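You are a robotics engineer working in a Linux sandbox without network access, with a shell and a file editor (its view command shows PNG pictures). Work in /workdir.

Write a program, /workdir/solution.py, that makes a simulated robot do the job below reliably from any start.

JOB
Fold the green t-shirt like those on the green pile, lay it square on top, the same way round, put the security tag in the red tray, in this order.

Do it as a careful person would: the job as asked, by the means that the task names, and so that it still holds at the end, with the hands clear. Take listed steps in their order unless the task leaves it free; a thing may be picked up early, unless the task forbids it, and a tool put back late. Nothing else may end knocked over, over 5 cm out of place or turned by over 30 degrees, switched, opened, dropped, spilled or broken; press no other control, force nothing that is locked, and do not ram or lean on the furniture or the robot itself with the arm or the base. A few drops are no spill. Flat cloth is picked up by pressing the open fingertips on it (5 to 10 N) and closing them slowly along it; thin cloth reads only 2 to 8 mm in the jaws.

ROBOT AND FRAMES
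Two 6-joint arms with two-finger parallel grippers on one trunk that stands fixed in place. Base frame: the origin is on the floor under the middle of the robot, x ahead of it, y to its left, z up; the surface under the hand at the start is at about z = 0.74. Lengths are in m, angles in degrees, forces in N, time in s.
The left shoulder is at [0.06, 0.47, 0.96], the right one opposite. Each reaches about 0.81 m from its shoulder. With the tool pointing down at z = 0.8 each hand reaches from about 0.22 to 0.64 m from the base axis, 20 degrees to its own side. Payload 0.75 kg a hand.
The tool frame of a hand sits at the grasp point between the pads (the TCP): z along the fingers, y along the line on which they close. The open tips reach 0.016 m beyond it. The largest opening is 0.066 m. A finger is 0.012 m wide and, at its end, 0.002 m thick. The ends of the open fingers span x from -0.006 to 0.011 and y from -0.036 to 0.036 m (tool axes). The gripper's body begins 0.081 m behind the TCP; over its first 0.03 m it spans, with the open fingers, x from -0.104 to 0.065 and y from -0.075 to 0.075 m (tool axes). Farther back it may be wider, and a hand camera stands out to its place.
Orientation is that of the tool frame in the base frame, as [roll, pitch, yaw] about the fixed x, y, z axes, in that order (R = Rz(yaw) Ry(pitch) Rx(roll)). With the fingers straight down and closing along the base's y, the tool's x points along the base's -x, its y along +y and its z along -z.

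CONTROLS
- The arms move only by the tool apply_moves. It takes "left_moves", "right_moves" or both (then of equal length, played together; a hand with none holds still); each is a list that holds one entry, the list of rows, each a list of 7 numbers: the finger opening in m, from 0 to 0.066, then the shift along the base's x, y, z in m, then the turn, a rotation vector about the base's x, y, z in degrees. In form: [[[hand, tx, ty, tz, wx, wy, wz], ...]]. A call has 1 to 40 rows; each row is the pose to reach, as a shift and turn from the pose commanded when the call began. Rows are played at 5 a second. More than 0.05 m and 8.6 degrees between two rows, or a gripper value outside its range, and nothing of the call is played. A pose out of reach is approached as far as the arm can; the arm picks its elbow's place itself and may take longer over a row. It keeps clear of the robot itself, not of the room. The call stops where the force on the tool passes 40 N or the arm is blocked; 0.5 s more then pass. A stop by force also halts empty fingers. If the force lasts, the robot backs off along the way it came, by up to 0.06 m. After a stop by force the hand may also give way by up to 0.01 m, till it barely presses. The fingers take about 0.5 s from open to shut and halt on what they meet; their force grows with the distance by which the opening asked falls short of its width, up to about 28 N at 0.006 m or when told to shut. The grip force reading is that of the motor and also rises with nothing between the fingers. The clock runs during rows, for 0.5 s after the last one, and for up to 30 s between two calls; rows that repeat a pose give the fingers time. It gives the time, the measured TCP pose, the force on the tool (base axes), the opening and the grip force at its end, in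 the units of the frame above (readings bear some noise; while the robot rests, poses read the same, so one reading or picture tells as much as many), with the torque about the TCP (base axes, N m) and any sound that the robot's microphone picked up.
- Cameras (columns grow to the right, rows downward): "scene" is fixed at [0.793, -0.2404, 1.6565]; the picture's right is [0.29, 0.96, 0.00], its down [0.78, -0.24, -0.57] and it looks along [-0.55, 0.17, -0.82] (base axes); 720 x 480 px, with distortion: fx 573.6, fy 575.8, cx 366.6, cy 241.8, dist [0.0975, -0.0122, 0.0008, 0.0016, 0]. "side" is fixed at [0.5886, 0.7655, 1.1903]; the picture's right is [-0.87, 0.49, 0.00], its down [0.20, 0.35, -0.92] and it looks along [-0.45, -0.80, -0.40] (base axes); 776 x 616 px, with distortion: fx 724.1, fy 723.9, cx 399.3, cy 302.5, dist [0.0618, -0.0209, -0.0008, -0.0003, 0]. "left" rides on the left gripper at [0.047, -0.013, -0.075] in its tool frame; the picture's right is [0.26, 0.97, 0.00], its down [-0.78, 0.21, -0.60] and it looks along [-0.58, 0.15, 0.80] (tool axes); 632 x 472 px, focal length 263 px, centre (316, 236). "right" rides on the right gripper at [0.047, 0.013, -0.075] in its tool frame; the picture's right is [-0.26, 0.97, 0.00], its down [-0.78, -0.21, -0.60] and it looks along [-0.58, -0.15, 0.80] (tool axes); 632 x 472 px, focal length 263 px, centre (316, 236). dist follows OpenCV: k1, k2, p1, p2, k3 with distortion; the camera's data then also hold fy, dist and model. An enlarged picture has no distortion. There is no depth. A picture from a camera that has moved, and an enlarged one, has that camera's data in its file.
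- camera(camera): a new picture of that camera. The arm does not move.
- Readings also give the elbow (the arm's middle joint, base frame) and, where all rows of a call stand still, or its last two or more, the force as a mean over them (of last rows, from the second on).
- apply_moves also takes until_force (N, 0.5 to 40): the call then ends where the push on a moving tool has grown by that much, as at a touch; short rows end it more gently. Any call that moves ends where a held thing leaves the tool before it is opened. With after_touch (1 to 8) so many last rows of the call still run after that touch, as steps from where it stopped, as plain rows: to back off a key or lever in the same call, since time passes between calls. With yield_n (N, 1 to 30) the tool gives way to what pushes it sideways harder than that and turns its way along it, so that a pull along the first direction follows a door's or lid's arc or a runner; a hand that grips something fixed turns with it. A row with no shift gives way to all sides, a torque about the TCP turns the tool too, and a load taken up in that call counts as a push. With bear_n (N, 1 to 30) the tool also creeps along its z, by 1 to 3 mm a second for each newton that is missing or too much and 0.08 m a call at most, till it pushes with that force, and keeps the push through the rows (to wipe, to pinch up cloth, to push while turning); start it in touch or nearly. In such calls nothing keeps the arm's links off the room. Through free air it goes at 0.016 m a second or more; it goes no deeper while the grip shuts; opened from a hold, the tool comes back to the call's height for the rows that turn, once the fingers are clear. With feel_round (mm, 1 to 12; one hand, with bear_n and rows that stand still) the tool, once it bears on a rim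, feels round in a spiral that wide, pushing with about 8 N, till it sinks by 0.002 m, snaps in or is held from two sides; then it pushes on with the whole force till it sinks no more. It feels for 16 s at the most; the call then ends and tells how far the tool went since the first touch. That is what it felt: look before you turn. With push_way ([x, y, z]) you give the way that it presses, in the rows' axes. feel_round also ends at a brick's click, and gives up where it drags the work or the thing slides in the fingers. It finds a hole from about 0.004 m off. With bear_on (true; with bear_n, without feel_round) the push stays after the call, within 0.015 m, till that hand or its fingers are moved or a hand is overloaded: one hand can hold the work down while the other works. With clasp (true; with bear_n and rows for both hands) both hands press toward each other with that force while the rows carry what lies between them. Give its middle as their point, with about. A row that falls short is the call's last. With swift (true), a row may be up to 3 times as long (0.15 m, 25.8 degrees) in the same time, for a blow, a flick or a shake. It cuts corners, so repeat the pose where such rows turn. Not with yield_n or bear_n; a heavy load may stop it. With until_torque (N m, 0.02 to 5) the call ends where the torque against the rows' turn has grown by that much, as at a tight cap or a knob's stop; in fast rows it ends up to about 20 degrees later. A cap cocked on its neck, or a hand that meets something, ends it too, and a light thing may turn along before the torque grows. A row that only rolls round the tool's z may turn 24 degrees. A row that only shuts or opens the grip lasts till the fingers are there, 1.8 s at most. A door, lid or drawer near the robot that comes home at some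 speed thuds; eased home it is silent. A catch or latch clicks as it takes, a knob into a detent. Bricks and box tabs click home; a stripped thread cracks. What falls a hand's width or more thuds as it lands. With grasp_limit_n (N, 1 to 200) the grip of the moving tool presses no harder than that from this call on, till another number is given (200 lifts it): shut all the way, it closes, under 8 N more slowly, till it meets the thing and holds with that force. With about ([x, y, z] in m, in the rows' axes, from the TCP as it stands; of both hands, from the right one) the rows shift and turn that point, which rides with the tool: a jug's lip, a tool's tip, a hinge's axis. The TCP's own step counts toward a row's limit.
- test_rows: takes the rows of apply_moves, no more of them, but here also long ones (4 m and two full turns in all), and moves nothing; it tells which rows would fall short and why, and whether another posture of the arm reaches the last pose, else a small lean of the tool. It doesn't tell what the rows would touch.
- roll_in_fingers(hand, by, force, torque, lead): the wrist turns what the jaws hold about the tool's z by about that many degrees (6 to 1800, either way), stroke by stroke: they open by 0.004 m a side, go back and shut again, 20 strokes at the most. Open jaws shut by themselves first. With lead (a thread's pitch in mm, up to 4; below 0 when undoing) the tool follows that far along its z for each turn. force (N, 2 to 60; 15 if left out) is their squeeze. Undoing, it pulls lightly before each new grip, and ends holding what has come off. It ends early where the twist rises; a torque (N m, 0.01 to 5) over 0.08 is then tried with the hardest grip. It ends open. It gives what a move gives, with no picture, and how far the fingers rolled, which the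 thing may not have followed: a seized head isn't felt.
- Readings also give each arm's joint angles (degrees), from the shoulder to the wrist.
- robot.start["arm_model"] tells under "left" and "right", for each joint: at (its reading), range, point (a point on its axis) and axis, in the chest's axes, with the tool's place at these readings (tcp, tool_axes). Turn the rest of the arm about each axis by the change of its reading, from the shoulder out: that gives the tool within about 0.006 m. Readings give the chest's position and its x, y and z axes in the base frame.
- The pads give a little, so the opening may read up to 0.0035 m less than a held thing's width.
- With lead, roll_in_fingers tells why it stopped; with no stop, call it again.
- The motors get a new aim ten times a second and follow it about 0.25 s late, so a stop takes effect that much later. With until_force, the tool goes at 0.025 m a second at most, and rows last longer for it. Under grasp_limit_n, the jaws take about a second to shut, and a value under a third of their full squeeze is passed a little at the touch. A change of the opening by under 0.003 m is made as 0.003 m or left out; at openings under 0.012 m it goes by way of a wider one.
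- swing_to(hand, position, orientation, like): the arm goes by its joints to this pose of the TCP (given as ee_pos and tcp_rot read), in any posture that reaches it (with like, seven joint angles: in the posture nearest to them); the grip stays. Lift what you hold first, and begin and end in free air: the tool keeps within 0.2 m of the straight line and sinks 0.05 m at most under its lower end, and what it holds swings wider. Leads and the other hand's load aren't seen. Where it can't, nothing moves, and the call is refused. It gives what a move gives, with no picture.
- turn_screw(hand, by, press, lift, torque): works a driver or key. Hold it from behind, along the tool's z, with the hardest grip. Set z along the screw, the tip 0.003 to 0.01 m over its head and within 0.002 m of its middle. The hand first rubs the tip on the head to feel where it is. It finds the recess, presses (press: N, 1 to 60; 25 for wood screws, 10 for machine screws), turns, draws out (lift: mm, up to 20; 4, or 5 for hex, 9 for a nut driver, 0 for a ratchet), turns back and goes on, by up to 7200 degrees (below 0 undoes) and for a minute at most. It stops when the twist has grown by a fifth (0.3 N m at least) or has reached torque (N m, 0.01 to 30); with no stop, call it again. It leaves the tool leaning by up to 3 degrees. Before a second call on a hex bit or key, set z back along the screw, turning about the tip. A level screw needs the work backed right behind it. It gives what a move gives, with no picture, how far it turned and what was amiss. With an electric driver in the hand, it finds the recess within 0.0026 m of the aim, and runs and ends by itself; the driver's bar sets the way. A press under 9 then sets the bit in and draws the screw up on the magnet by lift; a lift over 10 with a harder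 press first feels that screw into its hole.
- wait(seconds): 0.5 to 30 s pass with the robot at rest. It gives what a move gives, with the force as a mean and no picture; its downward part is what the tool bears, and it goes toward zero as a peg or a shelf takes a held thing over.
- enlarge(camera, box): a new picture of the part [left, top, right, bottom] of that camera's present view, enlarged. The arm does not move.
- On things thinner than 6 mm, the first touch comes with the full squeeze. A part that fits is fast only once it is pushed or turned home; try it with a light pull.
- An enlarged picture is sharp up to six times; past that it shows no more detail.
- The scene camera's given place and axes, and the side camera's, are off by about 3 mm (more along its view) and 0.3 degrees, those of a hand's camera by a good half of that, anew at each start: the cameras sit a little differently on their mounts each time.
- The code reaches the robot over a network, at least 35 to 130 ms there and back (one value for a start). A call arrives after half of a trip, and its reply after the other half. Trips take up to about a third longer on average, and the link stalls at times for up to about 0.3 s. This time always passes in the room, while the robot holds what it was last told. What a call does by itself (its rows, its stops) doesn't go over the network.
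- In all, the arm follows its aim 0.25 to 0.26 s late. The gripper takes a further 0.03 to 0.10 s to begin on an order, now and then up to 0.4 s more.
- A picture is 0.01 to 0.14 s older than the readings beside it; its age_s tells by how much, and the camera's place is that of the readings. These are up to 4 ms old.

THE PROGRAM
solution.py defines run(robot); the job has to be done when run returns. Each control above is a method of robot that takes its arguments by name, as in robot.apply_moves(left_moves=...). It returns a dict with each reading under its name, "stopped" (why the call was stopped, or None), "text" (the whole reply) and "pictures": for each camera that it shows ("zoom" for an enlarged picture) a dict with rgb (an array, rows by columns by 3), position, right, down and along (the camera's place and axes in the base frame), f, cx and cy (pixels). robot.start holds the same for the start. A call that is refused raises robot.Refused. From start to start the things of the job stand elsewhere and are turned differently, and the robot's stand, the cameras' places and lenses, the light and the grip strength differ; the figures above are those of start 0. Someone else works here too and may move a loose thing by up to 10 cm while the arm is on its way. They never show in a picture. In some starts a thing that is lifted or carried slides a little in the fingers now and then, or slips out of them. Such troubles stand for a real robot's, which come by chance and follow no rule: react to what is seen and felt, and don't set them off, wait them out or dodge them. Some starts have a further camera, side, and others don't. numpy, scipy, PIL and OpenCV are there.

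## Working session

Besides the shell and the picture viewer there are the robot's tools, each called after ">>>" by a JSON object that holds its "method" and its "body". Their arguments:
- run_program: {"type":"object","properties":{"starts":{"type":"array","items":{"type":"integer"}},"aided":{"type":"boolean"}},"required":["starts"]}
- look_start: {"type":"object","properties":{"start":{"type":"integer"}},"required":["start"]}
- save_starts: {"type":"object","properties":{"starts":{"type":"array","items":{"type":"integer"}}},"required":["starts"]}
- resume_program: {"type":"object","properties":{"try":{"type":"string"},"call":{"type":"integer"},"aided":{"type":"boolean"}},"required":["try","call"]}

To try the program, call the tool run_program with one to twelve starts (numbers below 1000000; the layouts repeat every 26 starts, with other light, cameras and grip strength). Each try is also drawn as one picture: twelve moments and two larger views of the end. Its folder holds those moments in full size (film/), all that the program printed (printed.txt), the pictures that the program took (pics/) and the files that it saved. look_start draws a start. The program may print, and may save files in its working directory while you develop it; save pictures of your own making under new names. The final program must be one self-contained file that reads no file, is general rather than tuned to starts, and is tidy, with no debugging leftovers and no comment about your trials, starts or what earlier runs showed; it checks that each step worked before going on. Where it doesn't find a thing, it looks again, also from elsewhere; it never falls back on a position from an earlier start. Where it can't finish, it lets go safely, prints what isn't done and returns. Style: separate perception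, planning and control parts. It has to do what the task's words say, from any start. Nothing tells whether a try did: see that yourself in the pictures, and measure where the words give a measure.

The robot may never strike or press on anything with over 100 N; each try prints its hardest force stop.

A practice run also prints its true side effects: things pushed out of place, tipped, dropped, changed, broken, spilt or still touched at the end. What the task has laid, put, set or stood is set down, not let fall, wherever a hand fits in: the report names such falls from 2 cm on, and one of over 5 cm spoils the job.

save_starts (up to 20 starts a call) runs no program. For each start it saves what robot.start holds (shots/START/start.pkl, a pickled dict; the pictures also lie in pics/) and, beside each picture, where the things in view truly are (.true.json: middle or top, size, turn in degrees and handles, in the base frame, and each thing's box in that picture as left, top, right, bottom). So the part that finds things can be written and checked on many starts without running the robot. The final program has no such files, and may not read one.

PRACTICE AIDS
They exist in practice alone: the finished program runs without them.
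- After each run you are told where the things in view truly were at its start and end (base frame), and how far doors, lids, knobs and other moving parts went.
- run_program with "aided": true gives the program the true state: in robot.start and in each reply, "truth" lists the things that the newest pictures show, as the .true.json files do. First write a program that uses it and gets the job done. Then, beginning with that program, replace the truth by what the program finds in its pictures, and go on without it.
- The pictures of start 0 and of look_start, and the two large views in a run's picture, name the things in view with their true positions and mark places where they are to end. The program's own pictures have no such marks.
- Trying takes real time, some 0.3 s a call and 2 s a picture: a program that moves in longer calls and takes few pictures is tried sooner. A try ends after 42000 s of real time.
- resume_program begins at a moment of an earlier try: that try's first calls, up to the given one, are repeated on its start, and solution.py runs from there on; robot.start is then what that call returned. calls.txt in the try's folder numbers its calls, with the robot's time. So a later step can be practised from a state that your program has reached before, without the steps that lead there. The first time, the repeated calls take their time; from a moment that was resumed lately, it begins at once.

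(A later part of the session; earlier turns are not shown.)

```bash
cd /workdir && cat src/b_vision.py
```

```text
# ======================================================================
# Perception: pictures and maps of the table
# ======================================================================

UNKNOWN, PLAIN, GREEN, RED, ORANGE, BLUE, GREY = range(7)
CELL = 0.002
MAP_ORIGIN = np.array([0.08, -0.9])
MAP_SHAPE = (470, 860)


def disc(radius):
    return cv2.getStructuringElement(cv2.MORPH_ELLIPSE, (2 * int(radius) + 1,) * 2)


def grown(mask, radius):
    return cv2.dilate(mask.astype(np.uint8), disc(radius)) > 0


def opened(mask, radius):
    return cv2.morphologyEx(mask.astype(np.uint8), cv2.MORPH_OPEN, disc(radius)) > 0


def closed(mask, radius):
    return cv2.morphologyEx(mask.astype(np.uint8), cv2.MORPH_CLOSE, disc(radius)) > 0


def blobs(mask, least):
    """The connected parts of a mask with at least so many pixels, the largest first."""
    count, labels, stats, _ = cv2.connectedComponentsWithStats(mask.astype(np.uint8))
    order = sorted(range(1, count), key=lambda i: -stats[i, cv2.CC_STAT_AREA])
    return [labels == i for i in order if stats[i, cv2.CC_STAT_AREA] >= least]


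def round_part(mask):
    """The thickest part of a mask, without the tails that shadows add to it."""
    mask = ndimage.binary_fill_holes(closed(mask, 2))
    thick = blobs(opened(mask, 0.7 * cv2.distanceTransform(mask.astype(np.uint8), cv2.DIST_L2, 5).max()), 1)
    return thick[0] if thick else mask


def colour_classes(image):
    """Classes of the pixels of an image that is scaled so that the table reads 1."""
    r, g, b = image.transpose(2, 0, 1)
    top = image.max(2)
    classes = np.full(top.shape, UNKNOWN, np.uint8)
    classes[top > 0.2] = GREY
    classes[top > 0.62] = PLAIN
    classes[(g > 1.24 * np.maximum(r, b)) & (g - np.maximum(r, b) > 0.03)] = GREEN
    classes[(b > 1.45 * r) & (b > 1.15 * g) & (b - r > 0.1)] = BLUE
    warm = (r > 1.45 * b) & (r > 1.25 * g) & (r - b > 0.15)
    classes[warm & (r > 1.5 * g)] = RED
    classes[warm & (g > 1.45 * b) & (r > 0.55)] = ORANGE
    return classes


class View:
    """A picture with the pose of its camera and the colour class of each pixel."""

    def __init__(self, name, picture, read=None):
        self.name, self.read = name, read
        self.given = Pose(np.array(picture["position"], float),
                          np.column_stack([picture[key] for key in ("right", "down", "along")]))
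        self.pose = self.given
        self.focal = np.array([picture["f"], picture.get("fy", picture["f"])])
        self.centre = np.array([picture["cx"], picture["cy"]])
        self.dist = np.array(picture.get("dist", np.zeros(5)), float)
        self.image = picture["rgb"].astype(np.float32) / self.white(picture["rgb"])
        self.classes = colour_classes(cv2.GaussianBlur(self.image, (0, 0), 0.7))
        self.hidden = np.zeros(self.classes.shape, bool)

    def white(self, rgb):
        """The colour that the pale table has in this picture."""
        pixels = np.indices(rgb.shape[:2])[::-1, ::6, ::6].reshape(2, -1).T
        colours = rgb[pixels[:, 1], pixels[:, 0]].astype(np.float32) + 1.0
        spots = self.on_plane(pixels.astype(float), TABLE_Z)
        pale = (colours.min(1) > 0.62 * colours.max(1)) & (colours.max(1) > 0.45 * np.percentile(colours, 99.5))
        on_table = pale & (np.abs(spots - [0.6, -0.05]) < [0.3, 0.55]).all(1)
        colours = colours[on_table if on_table.sum() > 100 else pale] if pale.sum() > 20 else np.full((1, 3), 200.0)
        level = colours.sum(1)
        return np.median(colours[level >= np.percentile(level, 40)], axis=0).astype(np.float32)

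    def hide(self, mask):
        self.hidden |= mask
        self.classes[mask] = UNKNOWN

    def covered_by(self, solids):
        """The pixels that convex solids, each given by its corners, take up."""
        mask = np.zeros(self.classes.shape, np.uint8)
        for corners in solids:
            local = (corners - self.pose.p) @ self.pose.R
            if local[:, 2].max() > 0.03:
                pixels = local[:, :2] / np.maximum(local[:, 2:], 0.01) * self.focal + self.centre
                cv2.fillConvexPoly(mask, cv2.convexHull(pixels.astype(np.int32)), 1)
        return mask > 0

    def project(self, points, pose, widest=np.inf):
        """Pixel coordinates of points; those beyond a tangent off the camera's axis come out negative."""
        local = (np.asarray(points) - pose.p) @ pose.R
        xy = local[..., :2] / np.maximum(local[..., 2:], 1e-3)
        r2 = (xy ** 2).sum(-1, keepdims=True)
        if self.dist.any():
            k1, k2, p1, p2 = self.dist[:4]
            xy = xy * (1 + k1 * r2 + k2 * r2 ** 2 + 2 * (xy @ [p2, p1])[..., None]) + r2 * [p2, p1]
        return np.where(r2 < widest ** 2, xy * self.focal + self.centre - 0.5, -99.0)

    def rays(self, pixels):
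        matrix = np.array([[self.focal[0], 0, self.centre[0]], [0, self.focal[1], self.centre[1]], [0, 0, 1]])
        xy = cv2.undistortPoints(np.reshape(pixels, (-1, 1, 2)) + 0.5, matrix, self.dist)[:, 0]
        return np.column_stack([xy, np.ones(len(xy))]) @ self.pose.R.T

    def on_plane(self, pixels, z):
        rays = self.rays(pixels)
        return (self.pose.p + rays * (z - self.pose.p[2]) / np.minimum(rays[:, 2:], -1e-3))[:, :2]

    def sample(self, layer, points, mode=cv2.INTER_NEAREST):
        """The values of a layer of this picture at a grid of points; zero outside of the picture."""
        return cv2.remap(layer, self.project(points, self.pose, 2.0).astype(np.float32), None, mode)


def map_points(z):
    cells = np.indices(MAP_SHAPE, np.float32).transpose(1, 2, 0)
    return np.dstack([cells * CELL + MAP_ORIGIN, np.full(MAP_SHAPE, z)]).astype(np.float32)


def points_of(mask):
    return np.argwhere(mask) * CELL + MAP_ORIGIN


def cells_of(points):
    return (np.asarray(points) - MAP_ORIGIN) / CELL


def value_at(layer, points):
    cells = np.moveaxis(cells_of(points), -1, 0)
    values = ndimage.map_coordinates(layer.astype(np.float32, copy=False), cells.reshape(2, -1),
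                                     order=1, mode="nearest")
    return values.reshape(cells.shape[1:])


def region(polygon):
    mask = np.zeros(MAP_SHAPE, np.uint8)
    cv2.fillPoly(mask, [np.round(cells_of(polygon)[:, ::-1] * 16).astype(np.int32)], 1, shift=4)
    return mask > 0


def rectangle(length, width, frame=(0.0, 0.0, 0.0)):
    return placed(np.array([[1, 1], [-1, 1], [-1, -1], [1, -1]]) * [length / 2, width / 2], frame)


def signed_distance(mask):
    """Distance to the outline of a mask in metres, negative inside."""
    inside, outside = (cv2.distanceTransform(m.astype(np.uint8), cv2.DIST_L2, 5) for m in (mask, ~mask))
    return np.where(mask, 0.5 - inside, outside - 0.5).astype(np.float32) * np.float32(CELL)


def outline_of(mask):
    contours, _ = cv2.findContours(mask.astype(np.uint8), cv2.RETR_EXTERNAL, cv2.CHAIN_APPROX_NONE)
    return max(contours, key=len)[:, 0, ::-1] * CELL + MAP_ORIGIN


def colour_map(views, colours, z, solids=()):
    """Where the plane at height z has one of some colours in nearly all views."""
    points = map_points(z)
    votes, against = np.zeros(MAP_SHAPE, np.float32), np.zeros(MAP_SHAPE, np.float32)
    for view in views:
        classes = view.sample(np.where(view.covered_by(solids), np.uint8(UNKNOWN), view.classes), points)
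        weight = ((view.pose.p[2] - z) / np.linalg.norm(points - view.pose.p, axis=2)) ** 6
        match = np.isin(classes, colours)
        votes += weight * match
        against += weight * ~match * np.choose(classes, (0.0, 1.0, 1.0, 1.0, 1.0, 1.0, 0.3))
    return votes > 1.5 * against + 1e-4


# ======================================================================
# Perception: the tray, the tag, and the arms' errors measured on them
# ======================================================================

TRAY_SIZE = (0.14, 0.10, 0.03)
TAG_RADIUS, TAG_HEIGHT = 0.023, 0.023
PILE_SIZE, PILE_TOP = (0.229, 0.189), TABLE_Z + 0.062
STACK_TOP = PILE_TOP + 0.032        # with the folded shirt on it
PRINT_BACK = 0.045          # the orange print lies this far behind the middle of a folded shirt
HALF_FOLDED = np.array([(0.098, 0.0), (0.112, 0.045), (0.088, 0.091), (-0.114, 0.091), (-0.114, 0.0)])
RIM = np.array([direction(angle) for angle in range(0, 360, 30)])

Sighting = namedtuple("Sighting", "view kind spot pixel extents free")


def rounded_rectangle(length, width, radius, z):
    ring = np.array([direction(angle + 0.01) for angle in range(0, 360, 15)])
    points = ring * radius + np.sign(ring) * [length / 2 - radius, width / 2 - radius]
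    return np.column_stack([points, np.full(len(points), z)])


SHAPES = {
    "tray": np.vstack([rounded_rectangle(*TRAY_SIZE[:2], 0.012, TABLE_Z + TRAY_SIZE[2]),
                       rounded_rectangle(TRAY_SIZE[0] - 0.006, TRAY_SIZE[1] - 0.006, 0.012, TABLE_Z)]),
    "tag": np.vstack([rounded_rectangle(2 * r, 2 * r, r, TABLE_Z + z) for r, z in
                      ((0.02, 0.0), (TAG_RADIUS, 0.005), (0.006, TAG_HEIGHT))]),
}


def sighting(view, kind, blob, z, whole):
    """A blob with its place on the plane z, its extents all round, and in which of them nothing hides it."""
    pixels = np.argwhere(blob)[:, ::-1].astype(float)
    spots = view.on_plane(pixels[::max(1, len(pixels) // 300)], z)
    spot = spots.mean(0)
    if not (0.15 < spot[0] < 1.1 and abs(spot[1]) < 0.95) or kind == "tag" and (spot[0] > 0.75 or spot[1] > 0.6):
        return None, 0.0
    blocked = grown(np.pad(view.hidden | (view.classes == UNKNOWN) & ~grown(blob, 3), 1, constant_values=True), 4)
    blocked = blocked[1:-1, 1:-1]
    extents = pixels @ RIM.T
    free = np.array([not blocked[blob][extents[:, i] > extents[:, i].max() - 1].any() for i in range(len(RIM))])
    if free.sum() < (len(RIM) if whole else 5):
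        return None, 0.0
    area = cv2.contourArea(cv2.convexHull(spots.astype(np.float32)))
    return Sighting(view, kind, spot, pixels.mean(0), extents.max(0) + 0.3, free), area


def sightings_in(view):
    """What looks like the tray, the tag or the orange print of a pile."""
    found = []
    for blob in blobs(closed(view.classes == RED, 2), 150)[:4]:
        seen, area = sighting(view, "tray", blob, TABLE_Z + 0.02, False)
        if 0.006 < area < 0.03:
            found.append(seen)
    dull = (view.classes == GREY) | (view.classes == UNKNOWN) & ~view.hidden
    level = view.image.mean(2)
    for blob in [blob for blob in blobs(opened(dull, 2), 40)[:25] if blob.sum() < 30000]:
        around = np.bincount(view.classes[grown(blob, 7) & ~grown(blob, 4)], minlength=7)
        core = blob & (level < (np.median(level[blob]) + 0.8) / 2)
        if around[PLAIN] < 0.9 * around.sum():
            if around[[PLAIN, RED]].sum() < 0.6 * around.sum() or around[[PLAIN, RED, GREEN]].sum() < 0.85 * around.sum():
                continue
            core = round_part(blob & (level < (np.percentile(level[blob], 25) + 0.65) / 2))
        if core.any():
            seen, area = sighting(view, "tag", core, TABLE_Z + 0.008, True)
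            if 0.0009 < area < 0.004:
                found.append(seen)
    for blob in blobs(view.classes == ORANGE, 12)[:6]:
        around = view.classes[grown(blob, 8) & ~grown(blob, 4)]
        for kind, colour in (("green print", GREEN), ("blue print", BLUE)):
            if (around == colour).mean() > 0.55:
                seen, area = sighting(view, kind, blob, TABLE_Z + 0.07, True)
                if 0.0003 < area < 0.004:
                    found.append(seen)
    return found


def agreeing(sightings, kind, within):
    """The largest group of sightings of a kind that lie close together."""
    same = [s for s in sightings if s.kind == kind]
    return max(([s for s in same if distance(s.spot, t.spot) < within] for t in same), key=len, default=[])


def misfit(seen, state, camera):
    """Pixel errors of a sighting of a thing at (x, y, yaw), or of a print at (x, y, z)."""
    if seen.kind not in SHAPES:
        return 2.0 * (seen.view.project(state, camera) - seen.pixel)
    points = SHAPES[seen.kind] @ rot_z(state[2]).T + at(state, 0.0)
    errors = 0.7 * ((seen.view.project(points, camera) @ RIM.T).max(0) - seen.extents)
    return np.where(seen.free, errors, np.minimum(errors, 0.0))


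def locate(group):
    """The state of the one thing that a group of sightings shows."""
    def errors(state):
        return np.concatenate([misfit(seen, state, seen.view.pose) for seen in group])

    def fit(third):
        return least_squares(lambda x: np.r_[errors(x), (x[2] - third) / spread], np.r_[spot, third],
                             loss="soft_l1", x_scale=[0.01, 0.01, scale])

    spot, kind = np.median([seen.spot for seen in group], axis=0), group[0].kind
    spread, scale = (500.0, 5.0) if kind in SHAPES else (0.03, 0.01)
    thirds = {"tray": np.arange(0.0, 180.0, 45.0), "tag": [0.0]}.get(kind, [PILE_TOP])
    return min(map(fit, thirds), key=lambda result: result.cost).x


def find_thing(views, kind, near=None, within=0.16):
    """The state of the tray, the tag or a print, if it is seen near a place; else None."""
    sightings = [s for view in views for s in sightings_in(view) if near is None or distance(s.spot, near[:2]) < within]
    group = agreeing(sightings, kind, 0.05)
    return locate(group) if group else None


class Calibration:
    """The errors of both arms and of the fixed cameras, fitted to sightings of things at rest."""

    ARM_SPREAD = np.r_[1.0, 1.0, 1.5, 4.0, 3.0, 3.0, [0.2] * 3, [0.002] * 3]
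    MOUNT_SPREAD = np.r_[[0.3] * 3, [0.003] * 3]

    def __init__(self):
        self.arms = {hand: ArmErrors(hand) for hand in HANDS}
        self.mounts = {}

    def camera(self, view, q=None):
        if view.name in HANDS:
            return self.arms[view.name].camera(view.read, view.given, q)
        mount = self.mounts.get(view.name, np.zeros(6))
        return Pose(view.given.p + mount[3:], turn_matrix(mount[:3]) @ view.given.R)

    def fit(self, views):
        """Fits the errors and corrects the views' poses; returns the mean error left, in pixels."""
        sightings = [s for view in views for s in sightings_in(view)]
        groups = {kind: agreeing(sightings, kind, 0.09) for kind in ("tray", "tag", "green print", "blue print")}
        groups = {kind: group for kind, group in groups.items() if len(group) >= 2}
        if not groups:
            return np.inf
        fixed = sorted({view.name for view in views} - set(HANDS))
        joints = {view: inverse(view.name, view.read) for view in views if view.name in HANDS}
        guess = np.concatenate([locate(group) if kind in SHAPES else
                                at(np.median([s.spot for s in group], axis=0), PILE_TOP) for kind, group in groups.items()])
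        spread = np.concatenate([self.ARM_SPREAD] * 2 + [self.MOUNT_SPREAD] * len(fixed)
                                + [[0.2, 0.2, 90.0 if kind in SHAPES else 0.03] for kind in groups])
        first = len(spread) - len(guess)

        def residuals(x):
            values = x * spread
            self.arms = {hand: ArmErrors(hand, values[12 * i:12 * i + 12]) for i, hand in enumerate(HANDS)}
            self.mounts = dict(zip(fixed, values[24:first].reshape(-1, 6)))
            things = dict(zip(groups, (guess + values[first:]).reshape(-1, 3)))
            cameras = {view: self.camera(view, joints.get(view)) for view in views}
            errors = [misfit(s, things[s.kind], cameras[s.view]) for group in groups.values() for s in group]
            return np.concatenate(errors + [x])

        x = np.zeros(len(spread))
        for loss, scale in (("soft_l1", 15.0), ("soft_l1", 3.0), ("cauchy", 2.0)):
            x = least_squares(residuals, x, loss=loss, f_scale=scale, ftol=1e-3, max_nfev=10).x
        error = np.abs(residuals(x)[:-len(spread)]).mean()
        for view in views:
            view.pose = self.camera(view)
        return error


# ======================================================================
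# Perception: the table and the pile
# ======================================================================

def table_edges(views):
    """The near and the left edge of the table: straight steps in brightness on which the views agree."""
    points = map_points(TABLE_Z)
    steps, counts = np.zeros((2,) + MAP_SHAPE), np.zeros((2,) + MAP_SHAPE)
    for view in views:
        level = np.log(cv2.GaussianBlur(view.sample(view.image.mean(2), points, cv2.INTER_LINEAR), (0, 0), 1.0) + 0.05)
        usable = ~grown(view.sample(np.uint8(~view.hidden & np.isin(view.classes, (UNKNOWN, PLAIN, GREY))), points) == 0, 5)
        for axis in (0, 1):
            steps[axis] += usable * np.clip(np.roll(level, -3, axis) - np.roll(level, 3, axis), -0.12, 0.12)
            counts[axis] += usable
    x, y = points[:, 0, 0], points[0, :, 1]
    along_y, along_x = np.abs(y + 0.05) < 0.42, np.abs(x - 0.5) < 0.2
    near = steps[0][:, along_y].sum(1) / (counts[0][:, along_y].sum(1) + 400)
    side = steps[1][along_x].sum(0) / (counts[1][along_x].sum(0) + 100)
    near, side = (ndimage.gaussian_filter1d(profile, 1.5) for profile in (near, side))

    def first_step(places, strength):
        strong = np.flatnonzero(strength > max(0.03, 0.45 * strength.max()))
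        return places[strong[0]] if len(strong) else places[-1]

    return (float(first_step(x[x < 0.42][::-1], near[x < 0.42][::-1])),
            float(first_step(y[y > 0.3], -side[y > 0.3])))


def block(length, width, frame, top):
    """The corners of a box that stands on the table."""
    return np.array([at(corner, z) for corner in rectangle(length, width, frame) for z in (TABLE_Z, top)])


def fit_outline(field, points, guess, spread=(0.05, 0.05, 20.0), scale=0.004):
    """The frame near a guess that puts points on the outline whose signed distance is the field."""
    def residuals(x):
        return np.r_[value_at(field, placed(points, guess + x * spread)) / scale, 0.7 * x]

    x = np.zeros(3)
    for loss, width in (("soft_l1", 2.0), ("cauchy", 1.0)):
        x = least_squares(residuals, x, loss=loss, f_scale=width, diff_step=None, jac="3-point", max_nfev=40).x
    return guess + x * spread


def along_path(corners, step=0.01):
    """Points at even steps along a chain of corners."""
    corners = np.asarray(corners, float)
    return np.vstack([np.linspace(a, b, max(2, int(distance(a, b) / step) + 1))[:-1]
                      for a, b in zip(corners[:-1], corners[1:])] + [corners[-1:]])


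def green_patches(views, z, solids=()):
    """The patches of green cloth with their prints, the largest first."""
    mask = colour_map(views, (GREEN, ORANGE), z, solids)
    return [ndimage.binary_fill_holes(blob) for blob in blobs(opened(closed(mask, 2), 1), 500)]


def find_pile(views):
    """The rough frame of the pile's top shirt, x toward its collar: the green block around a print. Or None."""
    z = PILE_TOP - 0.006
    field = signed_distance(np.any(green_patches(views, z) + [np.zeros(MAP_SHAPE, bool)], axis=0))
    shape = along_path(both_halves(HALF_FOLDED))
    frames = [np.r_[points_of(blob).mean(0) + PRINT_BACK * direction(yaw), yaw]
              for blob in blobs(colour_map(views, (ORANGE,), z), 60) for yaw in np.arange(-180.0, 180.0, 2.0)]
    misfits = [np.minimum(np.abs(value_at(field, placed(shape, frame))), 0.02).mean() for frame in frames]
    return frames[np.argmin(misfits)] if frames and min(misfits) < 0.012 else None


def overhang(views, pile):
    """How far green cloth stands out beyond the pile's far, left, near and right side."""
    patches = green_patches(views, PILE_TOP + 0.015)
    patch = min(patches, key=lambda patch: distance(points_of(patch).mean(0), pile[:2]))
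    local = seen_from(outline_of(patch), pile)
    return np.r_[local.max(0), -local.min(0)] - np.tile(PILE_SIZE, 2) / 2


def find_top_shirt(views, near):
    """The frame and the height of the folded shirt whose print is seen near a frame; None if there is none."""
    place = placed([-PRINT_BACK, 0.0], near)
    group = agreeing([s for view in views for s in sightings_in(view) if distance(s.spot, place) < 0.16], "green print", 0.06)
    spot = locate(group) if group else np.zeros(3)
    if not PILE_TOP - 0.03 < spot[2] < STACK_TOP + 0.04:
        return None
    strokes = [[(0.022, 0.0), (0.05, 0.0)], [(0.022, 0.0), (0.046, 0.021)], [(0.022, 0.0), (0.046, -0.021)],
               [(-0.048, -0.055), (-0.048, 0.055)]]
    pale_print = np.vstack([along_path(stroke, 0.004) for stroke in strokes])
    yaws, scores = near[2] + np.arange(-45.0, 45.5), 0.0
    for seen in group:
        view, centre = seen.view, seen.view.on_plane(seen.pixel, spot[2])[0]
        points = np.array([[at(point, spot[2]) for point in placed(pale_print, (*centre, yaw))] for yaw in yaws])
        pale = cv2.GaussianBlur(view.image.min(2) * ~view.hidden, (0, 0), 1.5)
        scores = scores + view.sample(pale, points, cv2.INTER_LINEAR).mean(1)
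    yaw = yaws[np.argmax(scores)] + 1.0
    return np.r_[spot[:2] + PRINT_BACK * direction(yaw), yaw], spot[2]


# ======================================================================
# Perception: the shirt
# ======================================================================

# Half of the flat shirt's outline. The frame sits between the collar's points, with x away from the hem.
SHIRT_LENGTH, HEM_WIDTH = 0.43, 0.314
FOLD = PILE_SIZE[1] / 2 - 0.0035    # the sides are folded a little narrow, since they give way as the shirt is lifted
SETTLING = 0.006                    # a package grows by so much as it is laid on the pile
HEM_MISFIT = 0.008
HALF_SHIRT = np.array([(-0.014, 0.0), (-0.011, 0.028), (0.0, 0.045), (-0.012, 0.057), (-0.045, 0.13),
                       (-0.105, 0.24), (-0.19, 0.195), (-0.188, 0.16), (-SHIRT_LENGTH, HEM_WIDTH / 2),
                       (-SHIRT_LENGTH, 0.0)])


def both_halves(points):
    return np.vstack([points, np.asarray(points)[::-1] * [1, -1]])


class Cloth:
    """The loose shirt as it is seen from above."""

    def __init__(self, mask, printed):
        self.mask, self.printed = mask, printed
        self.field = signed_distance(mask)
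        self.outline = outline_of(mask)
        self.centre = points_of(mask).mean(0)
        self.area = mask.sum() * CELL ** 2

    def share(self, polygon, near_edge):
        """The part of a polygon, as far as it lies on the table, that the cloth covers."""
        inside = region(np.maximum(polygon, [near_edge + 0.005, -1.0]))
        return (inside & self.mask).sum() / max(inside.sum(), 1)

    def inward(self, point, radius=0.03):
        """The way into the cloth from a point of its outline."""
        cells = points_of(self.mask)
        return unit(cells[np.linalg.norm(cells - point, axis=1) < radius].mean(0) - point)

    def tips(self):
        """The points that stand out from the bulk, the sharpest first."""
        out = value_at(signed_distance(opened(self.mask, 0.045 / CELL)), self.outline)
        out = ndimage.gaussian_filter1d(out + 0.1 * np.linalg.norm(self.outline - self.centre, axis=1), 2, mode="wrap")
        peaks = np.flatnonzero(out == ndimage.maximum_filter1d(out, 41, mode="wrap"))
        return self.outline[peaks[np.argsort(-out[peaks])]]

    def hems(self):
        """Frames of straight edges as wide as the hem with square sides, x into the cloth, with their misfit."""
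        half = HEM_WIDTH / 2
        shape = along_path([(0.12, half), (0.0, half), (0.0, -half), (0.12, -half)])
        found = []
        for yaw in range(0, 360, 20):
            local = seen_from(self.outline, (0.0, 0.0, yaw))
            end = local[local[:, 0] < local[:, 0].min() + 0.08]
            guess = np.r_[placed([local[:, 0].min() + 0.02, (end[:, 1].min() + end[:, 1].max()) / 2], (0, 0, yaw)), yaw]
            frame = fit_outline(self.field, shape, guess)
            if all(distance(frame[:2], other[:2]) > 0.05 for _, other in found):
                found.append((self.misfit(placed(shape, frame)), frame))
        return sorted(found, key=lambda item: item[0])

    def handle(self, rank):
        """The tip to hang the shirt from: that of its left sleeve if it lies open enough to tell, else one by its rank."""
        misfit, hem = self.hems()[0] if self.area > 0.1 else (1.0, None)
        if misfit > HEM_MISFIT:
            return self.tips().take(rank, axis=0, mode="wrap")
        return self.outline[np.argmax(seen_from(self.outline, hem) @ (0.5, -1.0 if self.printed else 1.0))]

    def trailing(self, held):
        """The point of the outline farthest from where the shirt is held, rather one near the robot."""
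        return max(self.outline, key=lambda point: distance(point, held) - 0.35 * point[0])

    def corner(self, frame, way):
        """The point of the outline that lies farthest out one way, near the origin of a frame."""
        near = self.outline[np.linalg.norm(self.outline - frame[:2], axis=1) < 0.07]
        return near[np.argmax(seen_from(near, frame) @ way)] if len(near) else np.asarray(frame[:2])

    def fit(self, guess, folded=()):
        """The frame of the spread shirt, of which the sides given as +1 or -1 are folded in."""
        crease = along_path([(-0.05, FOLD), (-0.3, FOLD)])
        side = np.vstack([along_path(HALF_SHIRT[3:5]), along_path([HALF_SHIRT[7], (-0.38, HEM_WIDTH / 2)])])
        collar = along_path(np.vstack([HALF_SHIRT[:4], [(-0.022, 0.08)]]), 0.004)
        shape = np.vstack([np.vstack([collar, crease if sign in folded else side]) * [1, sign] for sign in (1, -1)])
        frames = [fit_outline(self.field, shape, start) for start in (guess, self.collar_end(guess))]
        return min(frames, key=lambda frame: self.misfit(placed(shape, frame)))

    def misfit(self, points):
        return np.minimum(np.abs(value_at(self.field, points)), 0.03).mean()

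    def collar_end(self, frame):
        """A frame moved along its axis to the far end of the cloth."""
        local = seen_from(points_of(self.mask), frame)
        local = local[np.abs(local[:, 1]) < max(0.15, np.abs(local[:, 1]).min() + 0.05)]
        end = local[:, 0].max()
        shoulders = local[local[:, 0] > end - 0.04, 1]
        return np.r_[placed([end, (shoulders.min() + shoulders.max()) / 2], frame), frame[2]]

    def edge(self, frame, point, way):
        """The last point of cloth on the ray from a point along a way, all in a frame."""
        ray = np.asarray(point) + np.outer(np.arange(0.3, -0.05, -CELL / 2), way)
        return ray[np.argmax(value_at(self.field, placed(ray, frame)) < 0)]

    def sleeve_reach(self, frame, side):
        """How far the sleeve on one side stands out from the middle line."""
        local = seen_from(self.outline, frame)
        return (side * local[local[:, 0] > -0.22, 1]).max()

    def collar_depth(self, frame):
        """How far the lower of the collar's points stands out beyond the neck between them."""
        ends = [np.array([self.edge(frame, (-0.05, v), (1.0, 0.0))[0] for v in np.linspace(*span, 9)])
                for span in ((-0.064, -0.03), (-0.02, 0.02), (0.03, 0.064))]
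        return min(ends[0].max(), ends[2].max()) - np.median(ends[1])

    def strip(self, frame):
        """The frame on the middle line of the shirt with its sides folded in, and its widths along it."""
        lengths = np.linspace(-0.06, -0.38, 17)
        sides = np.array([[self.edge(frame, (u, 0.0), (0.0, side))[1] for u in lengths] for side in (1, -1)])
        slope, offset = np.polyfit(lengths, sides.mean(0), 1)
        return np.r_[placed([0.0, offset], frame), frame[2] + np.degrees(np.arctan(slope))], sides[0] - sides[1]

    def box(self, yaw):
        """The frame and size of the rectangle, turned about as given, that fits the cloth best."""
        def tightest(angle):
            local = seen_from(self.outline, (0.0, 0.0, angle))
            low, high = np.percentile(local, (4, 96), axis=0)
            return np.prod(high - low), np.r_[placed((low + high) / 2, (0.0, 0.0, angle)), angle], high - low

        return min((tightest(angle) for angle in yaw + np.arange(-40.0, 40.5)), key=lambda box: box[0])[1:]

    def still_in(self, view, spot):
        """Whether a picture shows the cloth around a spot where it was."""
        cells = spot[:2] + CELL * 2 * (np.indices((31, 31)).transpose(1, 2, 0) - 15)
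        classes = view.sample(view.classes, np.dstack([cells, np.full(cells.shape[:2], spot[2] + 0.004)]))
        depth = value_at(self.field, cells)
        return ((classes == PLAIN) & (depth < -0.012) | (classes == GREEN) & (depth > 0.03)).mean() < 0.08


def find_cloth(views, solids, z=TABLE_Z + 0.004):
    """The largest patch of green on the table beside some solids, or None."""
    patches = [p for p in green_patches(views, z, solids) if points_of(p)[:, 0].mean() < 0.85]
    if not patches:
        return None
    return Cloth(patches[0], (colour_map(views, (ORANGE,), z, solids) & patches[0]).sum() > 30)
```

```bash
cd /workdir && cat src/d_control.py; ls runs/028_start183/pics | grep png | tr '\n' ' ' | cut -c1-2500; ls runs/028_start183 | tr '\n' ' '
```

```text
# ======================================================================
# Control: the arms and the cameras
# ======================================================================

Step = namedtuple("Step", "p R grip speed", defaults=(None, None, None, 0.24))
ROW_TIME, MOST_ROWS = 0.2, 40


class Arms:
    """Moves the hands to true poses and keeps track of what they were last told."""

    def __init__(self, robot, calibration):
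        self.robot, self.calibration = robot, calibration
        self.state = robot.start
        self.aim = {hand: self.read(hand) for hand in HANDS}
        self.wish = dict(self.aim)
        self.grip = {hand: OPEN for hand in HANDS}

    def read(self, hand):
        turn = Rotation.from_euler("xyz", self.state[hand + "_tcp_rot"], degrees=True)
        return Pose(np.array(self.state[hand + "_ee_pos"]), turn.as_matrix())

    def pose(self, hand):
        return self.calibration.arms[hand].true(self.read(hand))

    def goal(self, hand):
        return self.calibration.arms[hand].true(self.aim[hand])

    def tip(self, hand):
        pose = self.pose(hand)
        return pose.p + TIP * pose.R[:, 2]

    def width(self, hand):
        return self.state[hand + "_width"]

    def rows(self, steps):
        """Read-frame poses and openings, row by row, for lists of steps that the hands take together."""
        poses = {hand: self.goal(hand) for hand in steps}
        rows = {hand: [] for hand in steps}
        for together in zip(*steps.values()):
            count, legs = 1, {}
            for hand, step in zip(steps, together):
                start = poses[hand]
                end = Pose(start.p if step.p is None else np.asarray(step.p, float),
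                           start.R if step.R is None else step.R)
                turn = turn_vector(end.R @ start.R.T)
                count = max(count, distance(end.p, start.p) / (step.speed * ROW_TIME), np.linalg.norm(turn) / 7.8)
                legs[hand], poses[hand] = (start, end.p - start.p, turn), end
                if step.grip is not None:
                    self.grip[hand] = step.grip
            count = int(np.ceil(count - 1e-6))
            for hand, (start, shift, turn) in legs.items():
                for part in np.arange(1, count + 1) / count:
                    pose = Pose(start.p + shift * part, turn_matrix(turn * part) @ start.R)
                    rows[hand].append((self.calibration.arms[hand].read(pose), self.grip[hand]))
        return self.spaced(rows)

    def spaced(self, rows):
        """The same rows, with more between those that lie too far apart."""
        result = {hand: [] for hand in rows}
        last = {hand: self.aim[hand] for hand in rows}
        for together in zip(*rows.values()):
            legs = {hand: (pose.p - last[hand].p, turn_vector(pose.R @ last[hand].R.T), grip)
                    for hand, (pose, grip) in zip(rows, together)}
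            count = max(int(max(np.linalg.norm(shift) / 0.0498, np.linalg.norm(turn) / 8.5)) + 1
                        for shift, turn, _ in legs.values())
            for hand, (shift, turn, grip) in legs.items():
                result[hand] += [(Pose(last[hand].p + shift * part, turn_matrix(turn * part) @ last[hand].R), grip)
                                 for part in np.arange(1, count + 1) / count]
                last[hand] = result[hand][-1][0]
        return result

    def move(self, steps, **options):
        """Plays {hand: [Step, ...]}, and goes on after rows that fall short; returns why it stopped, or None."""
        rows = self.rows(steps)
        self.wish.update({hand: rows[hand][-1][0] for hand in rows})
        stopped = short = None
        while not stopped and all(rows.values()):
            moves = {hand + "_moves": [[[float(grip), *map(float, pose.p - self.aim[hand].p),
                                         *map(float, turn_vector(pose.R @ self.aim[hand].R.T))]
                                        for pose, grip in rows[hand][:MOST_ROWS]]] for hand in rows}
            self.state = self.robot.apply_moves(**moves, **options)
            stopped, short = self.state["stopped"], re.search(r"out of reach\D*(\d+)", self.state["text"])
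            played = max(int(short[1]), 1) if short else MOST_ROWS
            self.aim.update({hand: rows[hand][:played][-1][0] for hand in rows})
            rows = {hand: rows[hand][played:] for hand in rows}
        for hand in rows:
            self.take_up(hand, 1.0 if stopped or "bear_n" in options else 0.0 if short else 0.4)
        return stopped

    def miss(self, hand):
        return distance(self.wish[hand].p, self.read(hand).p)

    def correct(self, hands):
        """Takes out what some hands have come to rest short of their last poses."""
        for hand in hands:
            self.take_up(hand, 1.0)
        return self.move({hand: [to(self.calibration.arms[hand].true(self.wish[hand])), Step()] for hand in hands})

    def take_up(self, hand, share):
        """Moves the pose that a hand is believed to be told toward the one that it reads."""
        aim, read = self.aim[hand], self.read(hand)
        self.aim[hand] = Pose(aim.p + share * (read.p - aim.p),
                              turn_matrix(share * turn_vector(read.R @ aim.R.T)) @ aim.R)

    def force(self, hand):
        return float(np.linalg.norm(self.state[hand + "_wrist_force"]))


class Eyes:
    """Takes pictures and gives them their true camera poses."""

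    def __init__(self, robot, arms, calibration):
        self.robot, self.arms, self.calibration = robot, arms, calibration
        self.fixed = [name for name in ("scene", "side") if name in robot.start["pictures"]]
        self.fingers = {}

    def view(self, name):
        picture = self.robot.camera(camera=name)["pictures"][name]
        view = View(name, picture, self.arms.read(name) if name in HANDS else None)
        view.pose = self.calibration.camera(view)
        if name in self.fingers:
            view.hide(self.fingers[name])
        return view

    def learn_fingers(self, views):
        """The open fingers are what stays dark in all pictures of a hand's camera."""
        for hand in HANDS:
            own = [view for view in views if view.name == hand]
            dark = np.max([view.image.max(2) for view in own], axis=0) < 0.45
            self.fingers[hand] = grown(opened(dark, 2), 4)
            for view in own:
                view.hide(self.fingers[hand])


def to(pose, grip=None, speed=0.24):
    return Step(pose.p, pose.R, grip, speed)


class Hands:
    """What the hands do with things: look at them, pinch, carry and let go."""

    SAFE_Z = TABLE_Z + 0.14

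    def __init__(self, arms, eyes):
        self.arms, self.eyes = arms, eyes
        self.yaw = {hand: 0.0 for hand in HANDS}
        self.holding = set()

    def must(self, steps, **options):
        stopped = self.arms.move(steps, **options)
        if stopped:
            raise Trouble(stopped)
        if "bear_n" not in options and self.settle(steps, 0.045) > 0.06:
            raise Trouble("a hand fell short of its pose")

    def settle(self, hands, within=0.002):
        """Corrects hands that rest farther than so much off their poses and press on nothing; returns the miss left."""
        for _ in range(2):
            off = [hand for hand in hands if self.arms.miss(hand) > within and self.arms.force(hand) < 22.0]
            stopped = off and self.arms.correct(off)
            if stopped:
                raise Trouble(stopped)
        return max(self.arms.miss(hand) for hand in hands)

    def place(self, hand, pose):
        """Takes a hand exactly to a pose."""
        self.must({hand: [to(pose, None, 0.12), Step()]})
        self.settle([hand])

    def travel(self, poses, grip=OPEN, rest=0):
        """Takes empty hands to poses, rising clear of the table's things first, and rests there for some rows."""
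        steps = {}
        for hand, pose in poses.items():
            now = self.arms.goal(hand)
            tip = now.p + TIP * now.R[:, 2]
            clear = raised(hand, now, self.SAFE_Z - tip[2]) if tip[2] < self.SAFE_Z - 0.01 else now
            opening = grip[hand] if isinstance(grip, dict) else grip
            steps[hand] = [to(clear), to(halfway(hand, clear, pose), opening), to(pose)] + [Step()] * rest
        self.must(steps)

    def resting(self, hand):
        return carrying(hand, np.array([0.33, 0.4 * SIDE[hand], 1.06]), 0.0)

    def idle(self):
        """The resting poses of the hands that hold no cloth."""
        return {hand: self.resting(hand) for hand in HANDS if hand not in self.holding}

    def views(self, holds):
        """Pictures from hands that stand as some Holds say."""
        return self.views_from({hand: carrying(hand, drawn_in(hand, hold.tip, 0.62), *hold[1:]) for hand, hold in holds.items()})

    def views_from(self, poses):
        self.travel({**self.idle(), **poses}, rest=1)
        return [self.eyes.view(hand) for hand in poses]

    def hover(self, pinches, opening):
        """Brings hands over their spots while an idle hand gets out of the way; returns what they see."""
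        poses = self.idle()
        for pinch in pinches:
            above = pinch.spot + 0.06 * UP - 0.04 * tool(pinch.yaw, pinch.lean)[:, 2]
            poses[pinch.hand] = carrying(pinch.hand, above, pinch.yaw, pinch.lean)
            self.yaw[pinch.hand] = pinch.yaw
        self.travel(poses, {hand: opening if hand in [p.hand for p in pinches] else OPEN for hand in poses})
        return [self.eyes.view(pinch.hand) for pinch in pinches]

    def pinch(self, pinches, opening):
        """Presses the open fingertips on cloth and closes them slowly along it; lets go again unless all hold."""
        def descent(height, speed):
            return {p.hand: [to(tip_pose(p.spot + height * UP, tool(p.yaw, p.lean)), None, speed)] for p in pinches}

        hands = {p.hand for p in pinches}
        self.must(descent(0.035, 0.17))
        self.settle(sorted(hands), 0.012)
        self.must(descent(0.004, 0.08))
        stopped = self.arms.move({p.hand: [Step(grip=part * opening) for part in (1, 1, 0.75, 0.5, 0.25, 0, 0)] for p in pinches},
                                 bear_n=6, push_way=[0, 0, -1])
        self.holding |= hands
        if not stopped and min(self.arms.width(hand) for hand in hands) > 0.001:
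            return True
        self.release(opening=opening, hands=hands)
        return False

    def check_hold(self):
        for hand in self.holding:
            if self.arms.width(hand) < 0.001:
                raise Trouble(f"the {hand} hand holds no cloth")

    def carry(self, paths, speed=0.24, **options):
        """Moves holding hands through lists of Holds, or of points for their fingertips."""
        steps = {hand: [] for hand in paths}
        for hand, path in paths.items():
            for hold in path:
                hold = hold if isinstance(hold, Hold) else Hold(hold)
                self.yaw[hand] = self.yaw[hand] if hold.yaw is None else hold.yaw
                steps[hand].append(to(carrying(hand, np.asarray(hold.tip, float), self.yaw[hand], *hold[2:]), None, speed))
        self.must(steps, **options)
        self.check_hold()

    def release(self, away=(0.0, 0.0), opening=0.026, hands=None):
        """Opens holding hands and draws them off the cloth."""
        hands = hands or self.holding
        self.holding = self.holding - hands
        self.must({hand: [Step(grip=opening), Step(), Step(self.arms.goal(hand).p + at(away, 0.012), speed=0.1),
                          to(raised(hand, self.arms.goal(hand), 0.1, away))] for hand in hands})

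    def let_go(self):
        """After trouble: lowers over the table what the hands may still hold, opens them and lifts them clear."""
        tips = {hand: self.arms.tip(hand) for hand in self.holding if self.arms.width(hand) > 0.001}
        lowered = {hand: [to(carrying(hand, at(np.maximum(tip[:2], [0.42, -1.0]), STACK_TOP), self.yaw[hand]))]
                   for hand, tip in tips.items() if tip[2] > STACK_TOP + 0.02}
        if lowered:
            self.arms.move(lowered)
        self.holding = set()
        self.arms.move({hand: [Step(grip=0.056), Step(), to(raised(hand, self.arms.goal(hand), 0.05))] for hand in HANDS},
                       grasp_limit_n=200)

    def slide(self, start, end, z, turn=0.0):
        """Presses the open fingertips on a soft thing of height z and slides and turns it on the table."""
        hand, poses = pressing(np.asarray(start[:2]), np.asarray(end[:2]), z, turn)
        self.travel({**self.idle(), hand: raised(hand, poses[0], 0.1)})
        self.must({hand: [to(raised(hand, poses[0], 0.03)), to(poses[0], None, 0.08)]})
        self.must({hand: [Step()] * 3 + [to(pose, None, 0.1) for pose in poses[1:]] + [Step()]},
                  bear_n=4, push_way=[0, 0, -1])
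        self.must({hand: [to(raised(hand, self.arms.goal(hand), height), None, 0.15) for height in (0.03, 0.1)]})

    def push(self, hand, poses):
        """Lowers the open hand beside a thing, takes it through some poses and lifts it out."""
        self.travel({**self.idle(), hand: raised(hand, poses[0], 0.13)})
        self.must({hand: [to(raised(hand, poses[0], 0.1))]})
        self.place(hand, poses[0])
        self.must({hand: [to(pose, None, 0.07) for pose in poses[1:-1]] + [Step(), to(poses[-1], None, 0.1),
                                                                           to(raised(hand, poses[-1], 0.13), None, 0.15)]})

    def grasp(self, hand, hold, least):
        """Lowers the open hand about a rigid thing, closes it gently and checks that it holds it."""
        self.place(hand, carrying(hand, *hold))
        self.yaw[hand] = hold.yaw
        self.must({hand: [Step(grip=0.0), Step()]}, grasp_limit_n=15)
        if self.arms.width(hand) < least:
            raise Trouble(f"the {hand} hand closed on nothing")

    def bring(self, hand, holds, speed=0.15):
        """Carries a rigid thing through some Holds and checks that it is still held."""
        width = self.arms.width(hand)
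        self.place(hand, carrying(hand, *holds[0]))
        self.must({hand: [to(carrying(hand, *hold), None, speed) for hold in holds[1:]]})
        if self.arms.width(hand) < min(0.5 * width, width - 0.001):
            raise Trouble(f"the {hand} hand lost what it held")

    def set_down(self, hand, hold, opening):
        """Lowers a rigid thing until it stands, opens the hand and lifts it off."""
        self.must({hand: [to(carrying(hand, *hold), None, 0.08), Step()]})
        self.must({hand: [Step()] * 5}, bear_n=1, push_way=[0, 0, -1])
        self.must({hand: [Step(grip=opening), Step(), to(raised(hand, self.arms.goal(hand), 0.06), None, 0.15)]},
                  grasp_limit_n=200)
000_left.png 000_right.png 000_scene.png 000_side.png 002_left.png 003_right.png 005_left.png 006_right.png 009_left.png 010_right.png 012_left.png 013_right.png 014_scene.png 015_side.png 017_left.png 018_right.png 021_left.png 022_right.png 024_left.png 025_right.png 028_left.png 029_right.png 031_left.png 032_right.png 035_right.png 037_right.png 040_left.png 055_left.png 057_left.png 060_right.png 063_right.png 077_right.png 079_right.png 087_right.png 089_right.png 092_left.png 100_right.png 102_right.png 113_left.png 114_right.png 116_left.png 117_right.png 120_left.png 121_right.png 129_left.png 130_right.png 132_left.png 133_right.png 136_left.png 147_left.png 148_right.png 150_left.png 151_right.png 154_right.png 164_left.png 165_right.png 167_left.png 168_right.png 170_left.png 179_left.png 180_right.png 183_left.png 184_right.png 186_right.png 195_left.png 196_right.png 198_left.png 199_right.png 201_left.png 202_right.png 211_left.png 212_right.png 214_left.png 215_right.png 222_left.png 223_right.png 225_left.png 226_right.png 233_left.png 234_right.png 236_left.png 237_right.png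 244_right.png 246_right.png 248_left.png 249_right.png 255_scene.png 260_right.png 262_right.png 264_right.png 266_right.png 268_right.png 271_right.png 273_right.png 275_right.png 278_left.png 279_right.png 281_left.png 282_right.png 289_right.png 291_right.png 298_left.png 299_right.png 302_left.png 303_right.png 310_left.png 311_right.png 313_left.png 314_right.png 321_left.png 322_right.png 324_left.png 325_right.png 329_left.png 330_right.png 332_left.png 333_right.png 340_right.png 342_right.png 344_right.png 346_right.png 353_right.png 355_right.png 361_right.png 363_right.png 365_left.png 373_left.png 374_right.png 376_left.png 377_right.png 380_left.png 381_right.png 383_left.png 384_right.png 387_left.png 388_right.png 390_left.png 391_right.png 400_right.png 402_right.png 408_right.png 410_right.png 412_left.png 425_left.png 427_left.png 
calls.txt film film.png m033_start.pkl m033_start.png m083_stretch1.pkl m083_stretch1.png m098_stretch.pkl m098_stretch.png m112_flat.pkl m112_flat.png m128_side.pkl m128_side.png m143_side.pkl m143_side.png m157_side.pkl m157_side.png m171_side.pkl m171_side.png m186_half.pkl m186_half.png m196_turn.pkl m196_turn.png m206_turn.pkl m206_turn.png m248_drape.pkl m248_drape.png m267_fetch.pkl m267_fetch.png m278_fetch.pkl m278_fetch.png m288_fetch.pkl m288_fetch.png m296_fetch.pkl m296_fetch.png m337_stretch.pkl m337_stretch.png m344_stretch.pkl m344_stretch.png m351_fetch.pkl m351_fetch.png pics printed.txt s112_fold_sides.st s171_fold_half.st s186_turn_round.st s206_lay_on_pile.st s353_put_back.st solution.py trace.txt 
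```

```bash
cd /workdir && cat dev/hooks.py | cut -c1-220; cat dev/force.py; cat tools/onpile.py
```

```text
import traceback
def _wrap(cls,name,before=None,after=None):
    if not hasattr(cls,name): return
    f=getattr(cls,name)
    def g(self,*a,**k):
        if before: before(self,*a,**k)
        r=f(self,*a,**k)
        if after: after(self,r,*a,**k)
        return r
    setattr(cls,name,g)
STAGE=['start']
def _stage(n): 
    def b(self,*a,**k): STAGE[0]=n; trace('==',n)
    return b
for _n,_t in (('fetch','fetch'),('stretch','stretch'),('lay_by_hem','flat'),('fold_sides','side'),('fold_half','half'),('turn_round','turn'),('lay_on_pile','drape'),('move_tray','tray'),('move_tag','tag')): _wrap(Job,_n,
def _cl(self,r,views):
    shot(STAGE[0]+('1' if len(views)==1 else ''),views,lines=[r.outline[::3]] if r else []); state('seen',self.arms)
def truths(tag):
    if SPY.truth: trace(tag,[(t['name'][:6],np.round(t['centre'],3).tolist(),t.get('yaw')) for t in SPY.truth if 'centre' in t and t['name'] in('folded green t-shirt','red tray','security tag')])
_wrap(Job,'cloth_in',after=_cl)
_wrap(Job,'survey',after=lambda s,r: trace('cal',round(CALERR[0],2),'edges',round(s.table.near,3),round(s.table.left,3),'place',s.table.spread,'pile',s.pile,'tray',s.tray,'tag',s.tag))
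_wrap(Hands,'pinch',before=lambda s,p,*o: trace('pinch',*[f'{q.hand} {q.spot} {q.yaw:.0f} {q.lean:.0f}' for q in p]),after=lambda s,r,*a: state('pinched '+str(r),s.arms))
_wrap(Hands,'carry',after=lambda s,r,*a,**k: state('carried',s.arms))
_wrap(Hands,'slide',before=lambda s,*a: trace('slide',*a),after=lambda s,r,*a,**k: state('slid',s.arms))

_wrap(Job,'find',after=lambda s,r,k,*a: (trace('found',k,r),truths('  true')))
_wrap(Job,'look_at_pile',after=lambda s,r: (trace('pile',s.pile,round(s.top_height,3)),truths('  true')))
LASTV=[None]
_wrap(Job,'views_of',after=lambda s,r,*a:LASTV.__setitem__(0,r))
def judge(tag):
    if not SPY.truth: return
    t=SPY.shirt(); p=[x for x in SPY.truth if x['name']=='folded green t-shirt' and 'centre' in x and x['centre'][2]>0.785]
    if p:
        f=np.r_[p[0]['centre'][:2],p[0]['yaw']+90]; r=lambda q:np.round(1000*seen_from(np.array(q)[...,:2],f)).astype(int).tolist()
        trace('JUDGE',tag,'pile',f,'corners',r(t['corners']),'neck',r(t['neck']),'own',r(t['own_corners']),'top',t['top_z'],'open',t['lies_open'])
def _onpile(s,r,*a):
    shot('onpile',r,lines=[rectangle(*PILE_SIZE,s.pile)],z=PILE_TOP+0.015); judge(STAGE[0])
    trace('STACK',frame_in(s.top,s.pile),'collar',round(collar_offset(s.top,s.pile),3),'over',overhang(r,s.pile),'h',round(s.top_height,3))
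_wrap(Job,'look_at_stack',after=_onpile)
_wrap(Job,'look_at_pile',after=lambda s,r: STAGE[0] in('back','tray','check') and s.beneath is not None and _onpile(s,r))
_wrap(Job,'square_up',before=_stage('square')); _wrap(Job,'lies_square',before=_stage('check'))
_wrap(Hands,'push',before=lambda s,h,p:trace('push',np.round(p[0].p,3),np.round(p[-2].p,3)),after=lambda s,r,*a:state('pushed',s.arms))
_pp=pile_push
def pile_push(*a):
    r=_pp(*a); trace('pushplan',a[0],'->',r and r[0],'goal',a[1]); return r
_wrap(Cloth,'sleeve_reach',after=lambda s,r,f,side:trace('reach',side,round(r,3)))
_wrap(Arms,'correct',before=lambda s,hs:[trace('FAR',h,np.round(s.read(h).p-s.wish[h].p,3),np.round(s.wish[h].p,2)) for h in hs if s.miss(h)>0.045])
def peek(J):
    for n in ('scene','right'):
        J.eyes.robot.camera(camera=n)
        if any(t['name']=='green t-shirt' for t in SPY.truth): break
    t=SPY.shirt(); q=lambda p:np.round(1000*np.r_[seen_from(p[:2],J.pile),np.array(p[2:])-PILE_TOP]).astype(int).tolist()
    return dict(hands=[q(J.arms.tip(h)) for h in HANDS],neck=q(t['neck']),own=[q(c) for c in t['own_corners']],corners=[q(c) for c in t['corners']],top=t['top_z'])
_wrap(Job,'put_back',before=_stage('back'))
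_wrap(Job,'approach',after=lambda s,r,k,*a:(trace('approached',k,r)))
_wrap(Hands,'grasp',after=lambda s,r,h,*a:trace('grasped',h,s.arms.tip(h),s.arms.width(h)))
_wrap(Hands,'let_go',before=lambda s:trace('LETGO',traceback.format_exc().strip().split('\n')[-1][-90:]))
_wrap(Cloth,'collar_depth',after=lambda s,r,*a:trace('collar',round(r,4)))
_wrap(Table,'pile_dock',after=lambda s,r,*a:trace('dock',r))
_wrap(Cloth,'fit',after=lambda s,r,*a,**k: trace('fit',r,'share',round(s.share(placed(BODY_OUTLINE,r),JOB[0].table.near),3)))
_wrap(Cloth,'box',after=lambda s,r,*a,**k: trace('box',*r))
_wrap(Cloth,'strip',after=lambda s,r,*a,**k: trace('strip',r[0],np.round(r[1][::2],3)))
_wrap(Cloth,'still_in',after=lambda s,r,*a,**k: r or trace('MOVED?'))
JOB=[None]
_wrap(Job,'__init__',after=lambda s,r,*a: JOB.__setitem__(0,s))
_run=run
def run(robot):
    robot=spy(robot)
    try: _run(robot)
    except Exception: trace(traceback.format_exc()); print(traceback.format_exc()[-300:])
def _dump(name):
    def b(J,*a,**k):
        d={k_:v for k_,v in J.__dict__.items() if k_ in('pile','tray','tag','pile_home','tray_home','top','top_height','beneath','frame','folded','undone')}
        pickle.dump(dict(job=d,arms={h:J.calibration.arms[h].values for h in HANDS},mounts=J.calibration.mounts,edges=(J.table.near,J.table.left),
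            fingers={h:np.packbits(m) for h,m in J.eyes.fingers.items()},aim={h:tuple(J.arms.aim[h]) for h in HANDS},grip=J.arms.grip,yaw=J.hands.yaw,mask=np.packbits(J.cloth.mask),args=a,state={k_:v for k_,v in J.arms.s
    return b
for _n in ('fold_sides','fold_half','turn_round','lay_on_pile','square_up','put_back'): _wrap(Job,_n,before=_dump(_n))
_wrap(Arms,'correct',before=lambda s,hs:any(s.miss(h)>0.08 for h in hs) and trace('TEXT',' '.join(l for l in s.state['text'].split('\n') if not l.startswith(('left_','right_','chest','time_s')))[:400].replace('\n',' ')))
_wrap(Job,'drape',before=lambda s,*a:trace('HANG',peek(s)))
_wrap(Hands,'must',before=lambda s,st,**k:k.get('bear_n')==1 and trace('setdown0',[np.round(s.arms.tip(h),3) for h in st]),after=lambda s,r,st,**k:k.get('bear_n')==1 and trace('setdown1',[(np.round(s.arms.tip(h),3),s.arm
CALERR=[0]
_wrap(Calibration,'fit',after=lambda s,r,*a:(CALERR.__setitem__(0,r),trace('calfit',round(r,2))))
_wrap(Hands,'release',before=lambda s,*a,**k:k.get('hands') and state('missed',s.arms))
COLLAR_SLACK=0.005
"""onpile.py run[,run] [which: first|last|all] [w]: the laid shirt in the true pile frame"""
import sys,re; exec(open('/workdir/tools/lib.py').read())
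which=sys.argv[2] if len(sys.argv)>2 else 'first'; w=int(sys.argv[3]) if len(sys.argv)>3 else 300; ims=[];lab=[]
for d in sum([bystart(f'/workdir/runs/{r}'+('' if 'start' in r else '_*')) for r in sys.argv[1].split(',')],[]):
    J=[(int(m[0]),[float(x) for x in m[2].split()],m[1]) for m in re.findall(r'\[(\d+) [^\]]*\] JUDGE (\w+) pile \[([^\]]*)\]',open(d+'/trace.txt').read())]
    fs=sorted(glob.glob(d+'/m*_onpile.pkl')); tk=[f for f in fs if min(J,key=lambda j:abs(j[0]-int(f.split('/')[-1][1:4])))[2]=='tuck']; fs={'tuck':fs[:1]+tk[-1:]+fs[-1:],'first':fs[:1],'last':fs[-1:],'ends':fs[:1]+fs[1:][-1:],'all':fs}[which]
    for f in fs:
        n=int(f.split('/')[-1][1:4]); views,t=load_shot(f); fr=np.array(min(J,key=lambda j:abs(j[0]-n))[1])
        g=(np.indices((w,w)).transpose(1,2,0)-w/2)*-0.34/w; P=np.dstack([placed(g,fr),np.full((w,w),PILE_TOP+0.02)])
        def merit(v):
            c=v.sample((~v.hidden).astype(np.uint8),P); return c.mean()**3*((v.pose.p[2]-PILE_TOP)/np.linalg.norm(v.pose.p-at(fr,PILE_TOP)))**3
        v=max(views,key=merit); im=bgr(v.sample(v.image,P,cv2.INTER_LINEAR)).copy(); q=lambda p:tuple(int(round(x)) for x in (w/2-np.array(p)[::-1]*w/0.34))
        cv2.polylines(im,[np.array([q(p) for p in rectangle(*PILE_SIZE)])],True,(0,0,255),1)
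        if t:
            for i,c in enumerate(t['own_corners']+[t['neck']]): cv2.putText(im,'0123n'[i],np.array(q(seen_from(c[:2],fr)))+[-4,4],0,0.45,(255,0,255),1)
        ims.append(im); lab.append(d.split('start')[-1]+' '+str(n))
save(ims,lab,min(len(ims),1800//w),w)
```

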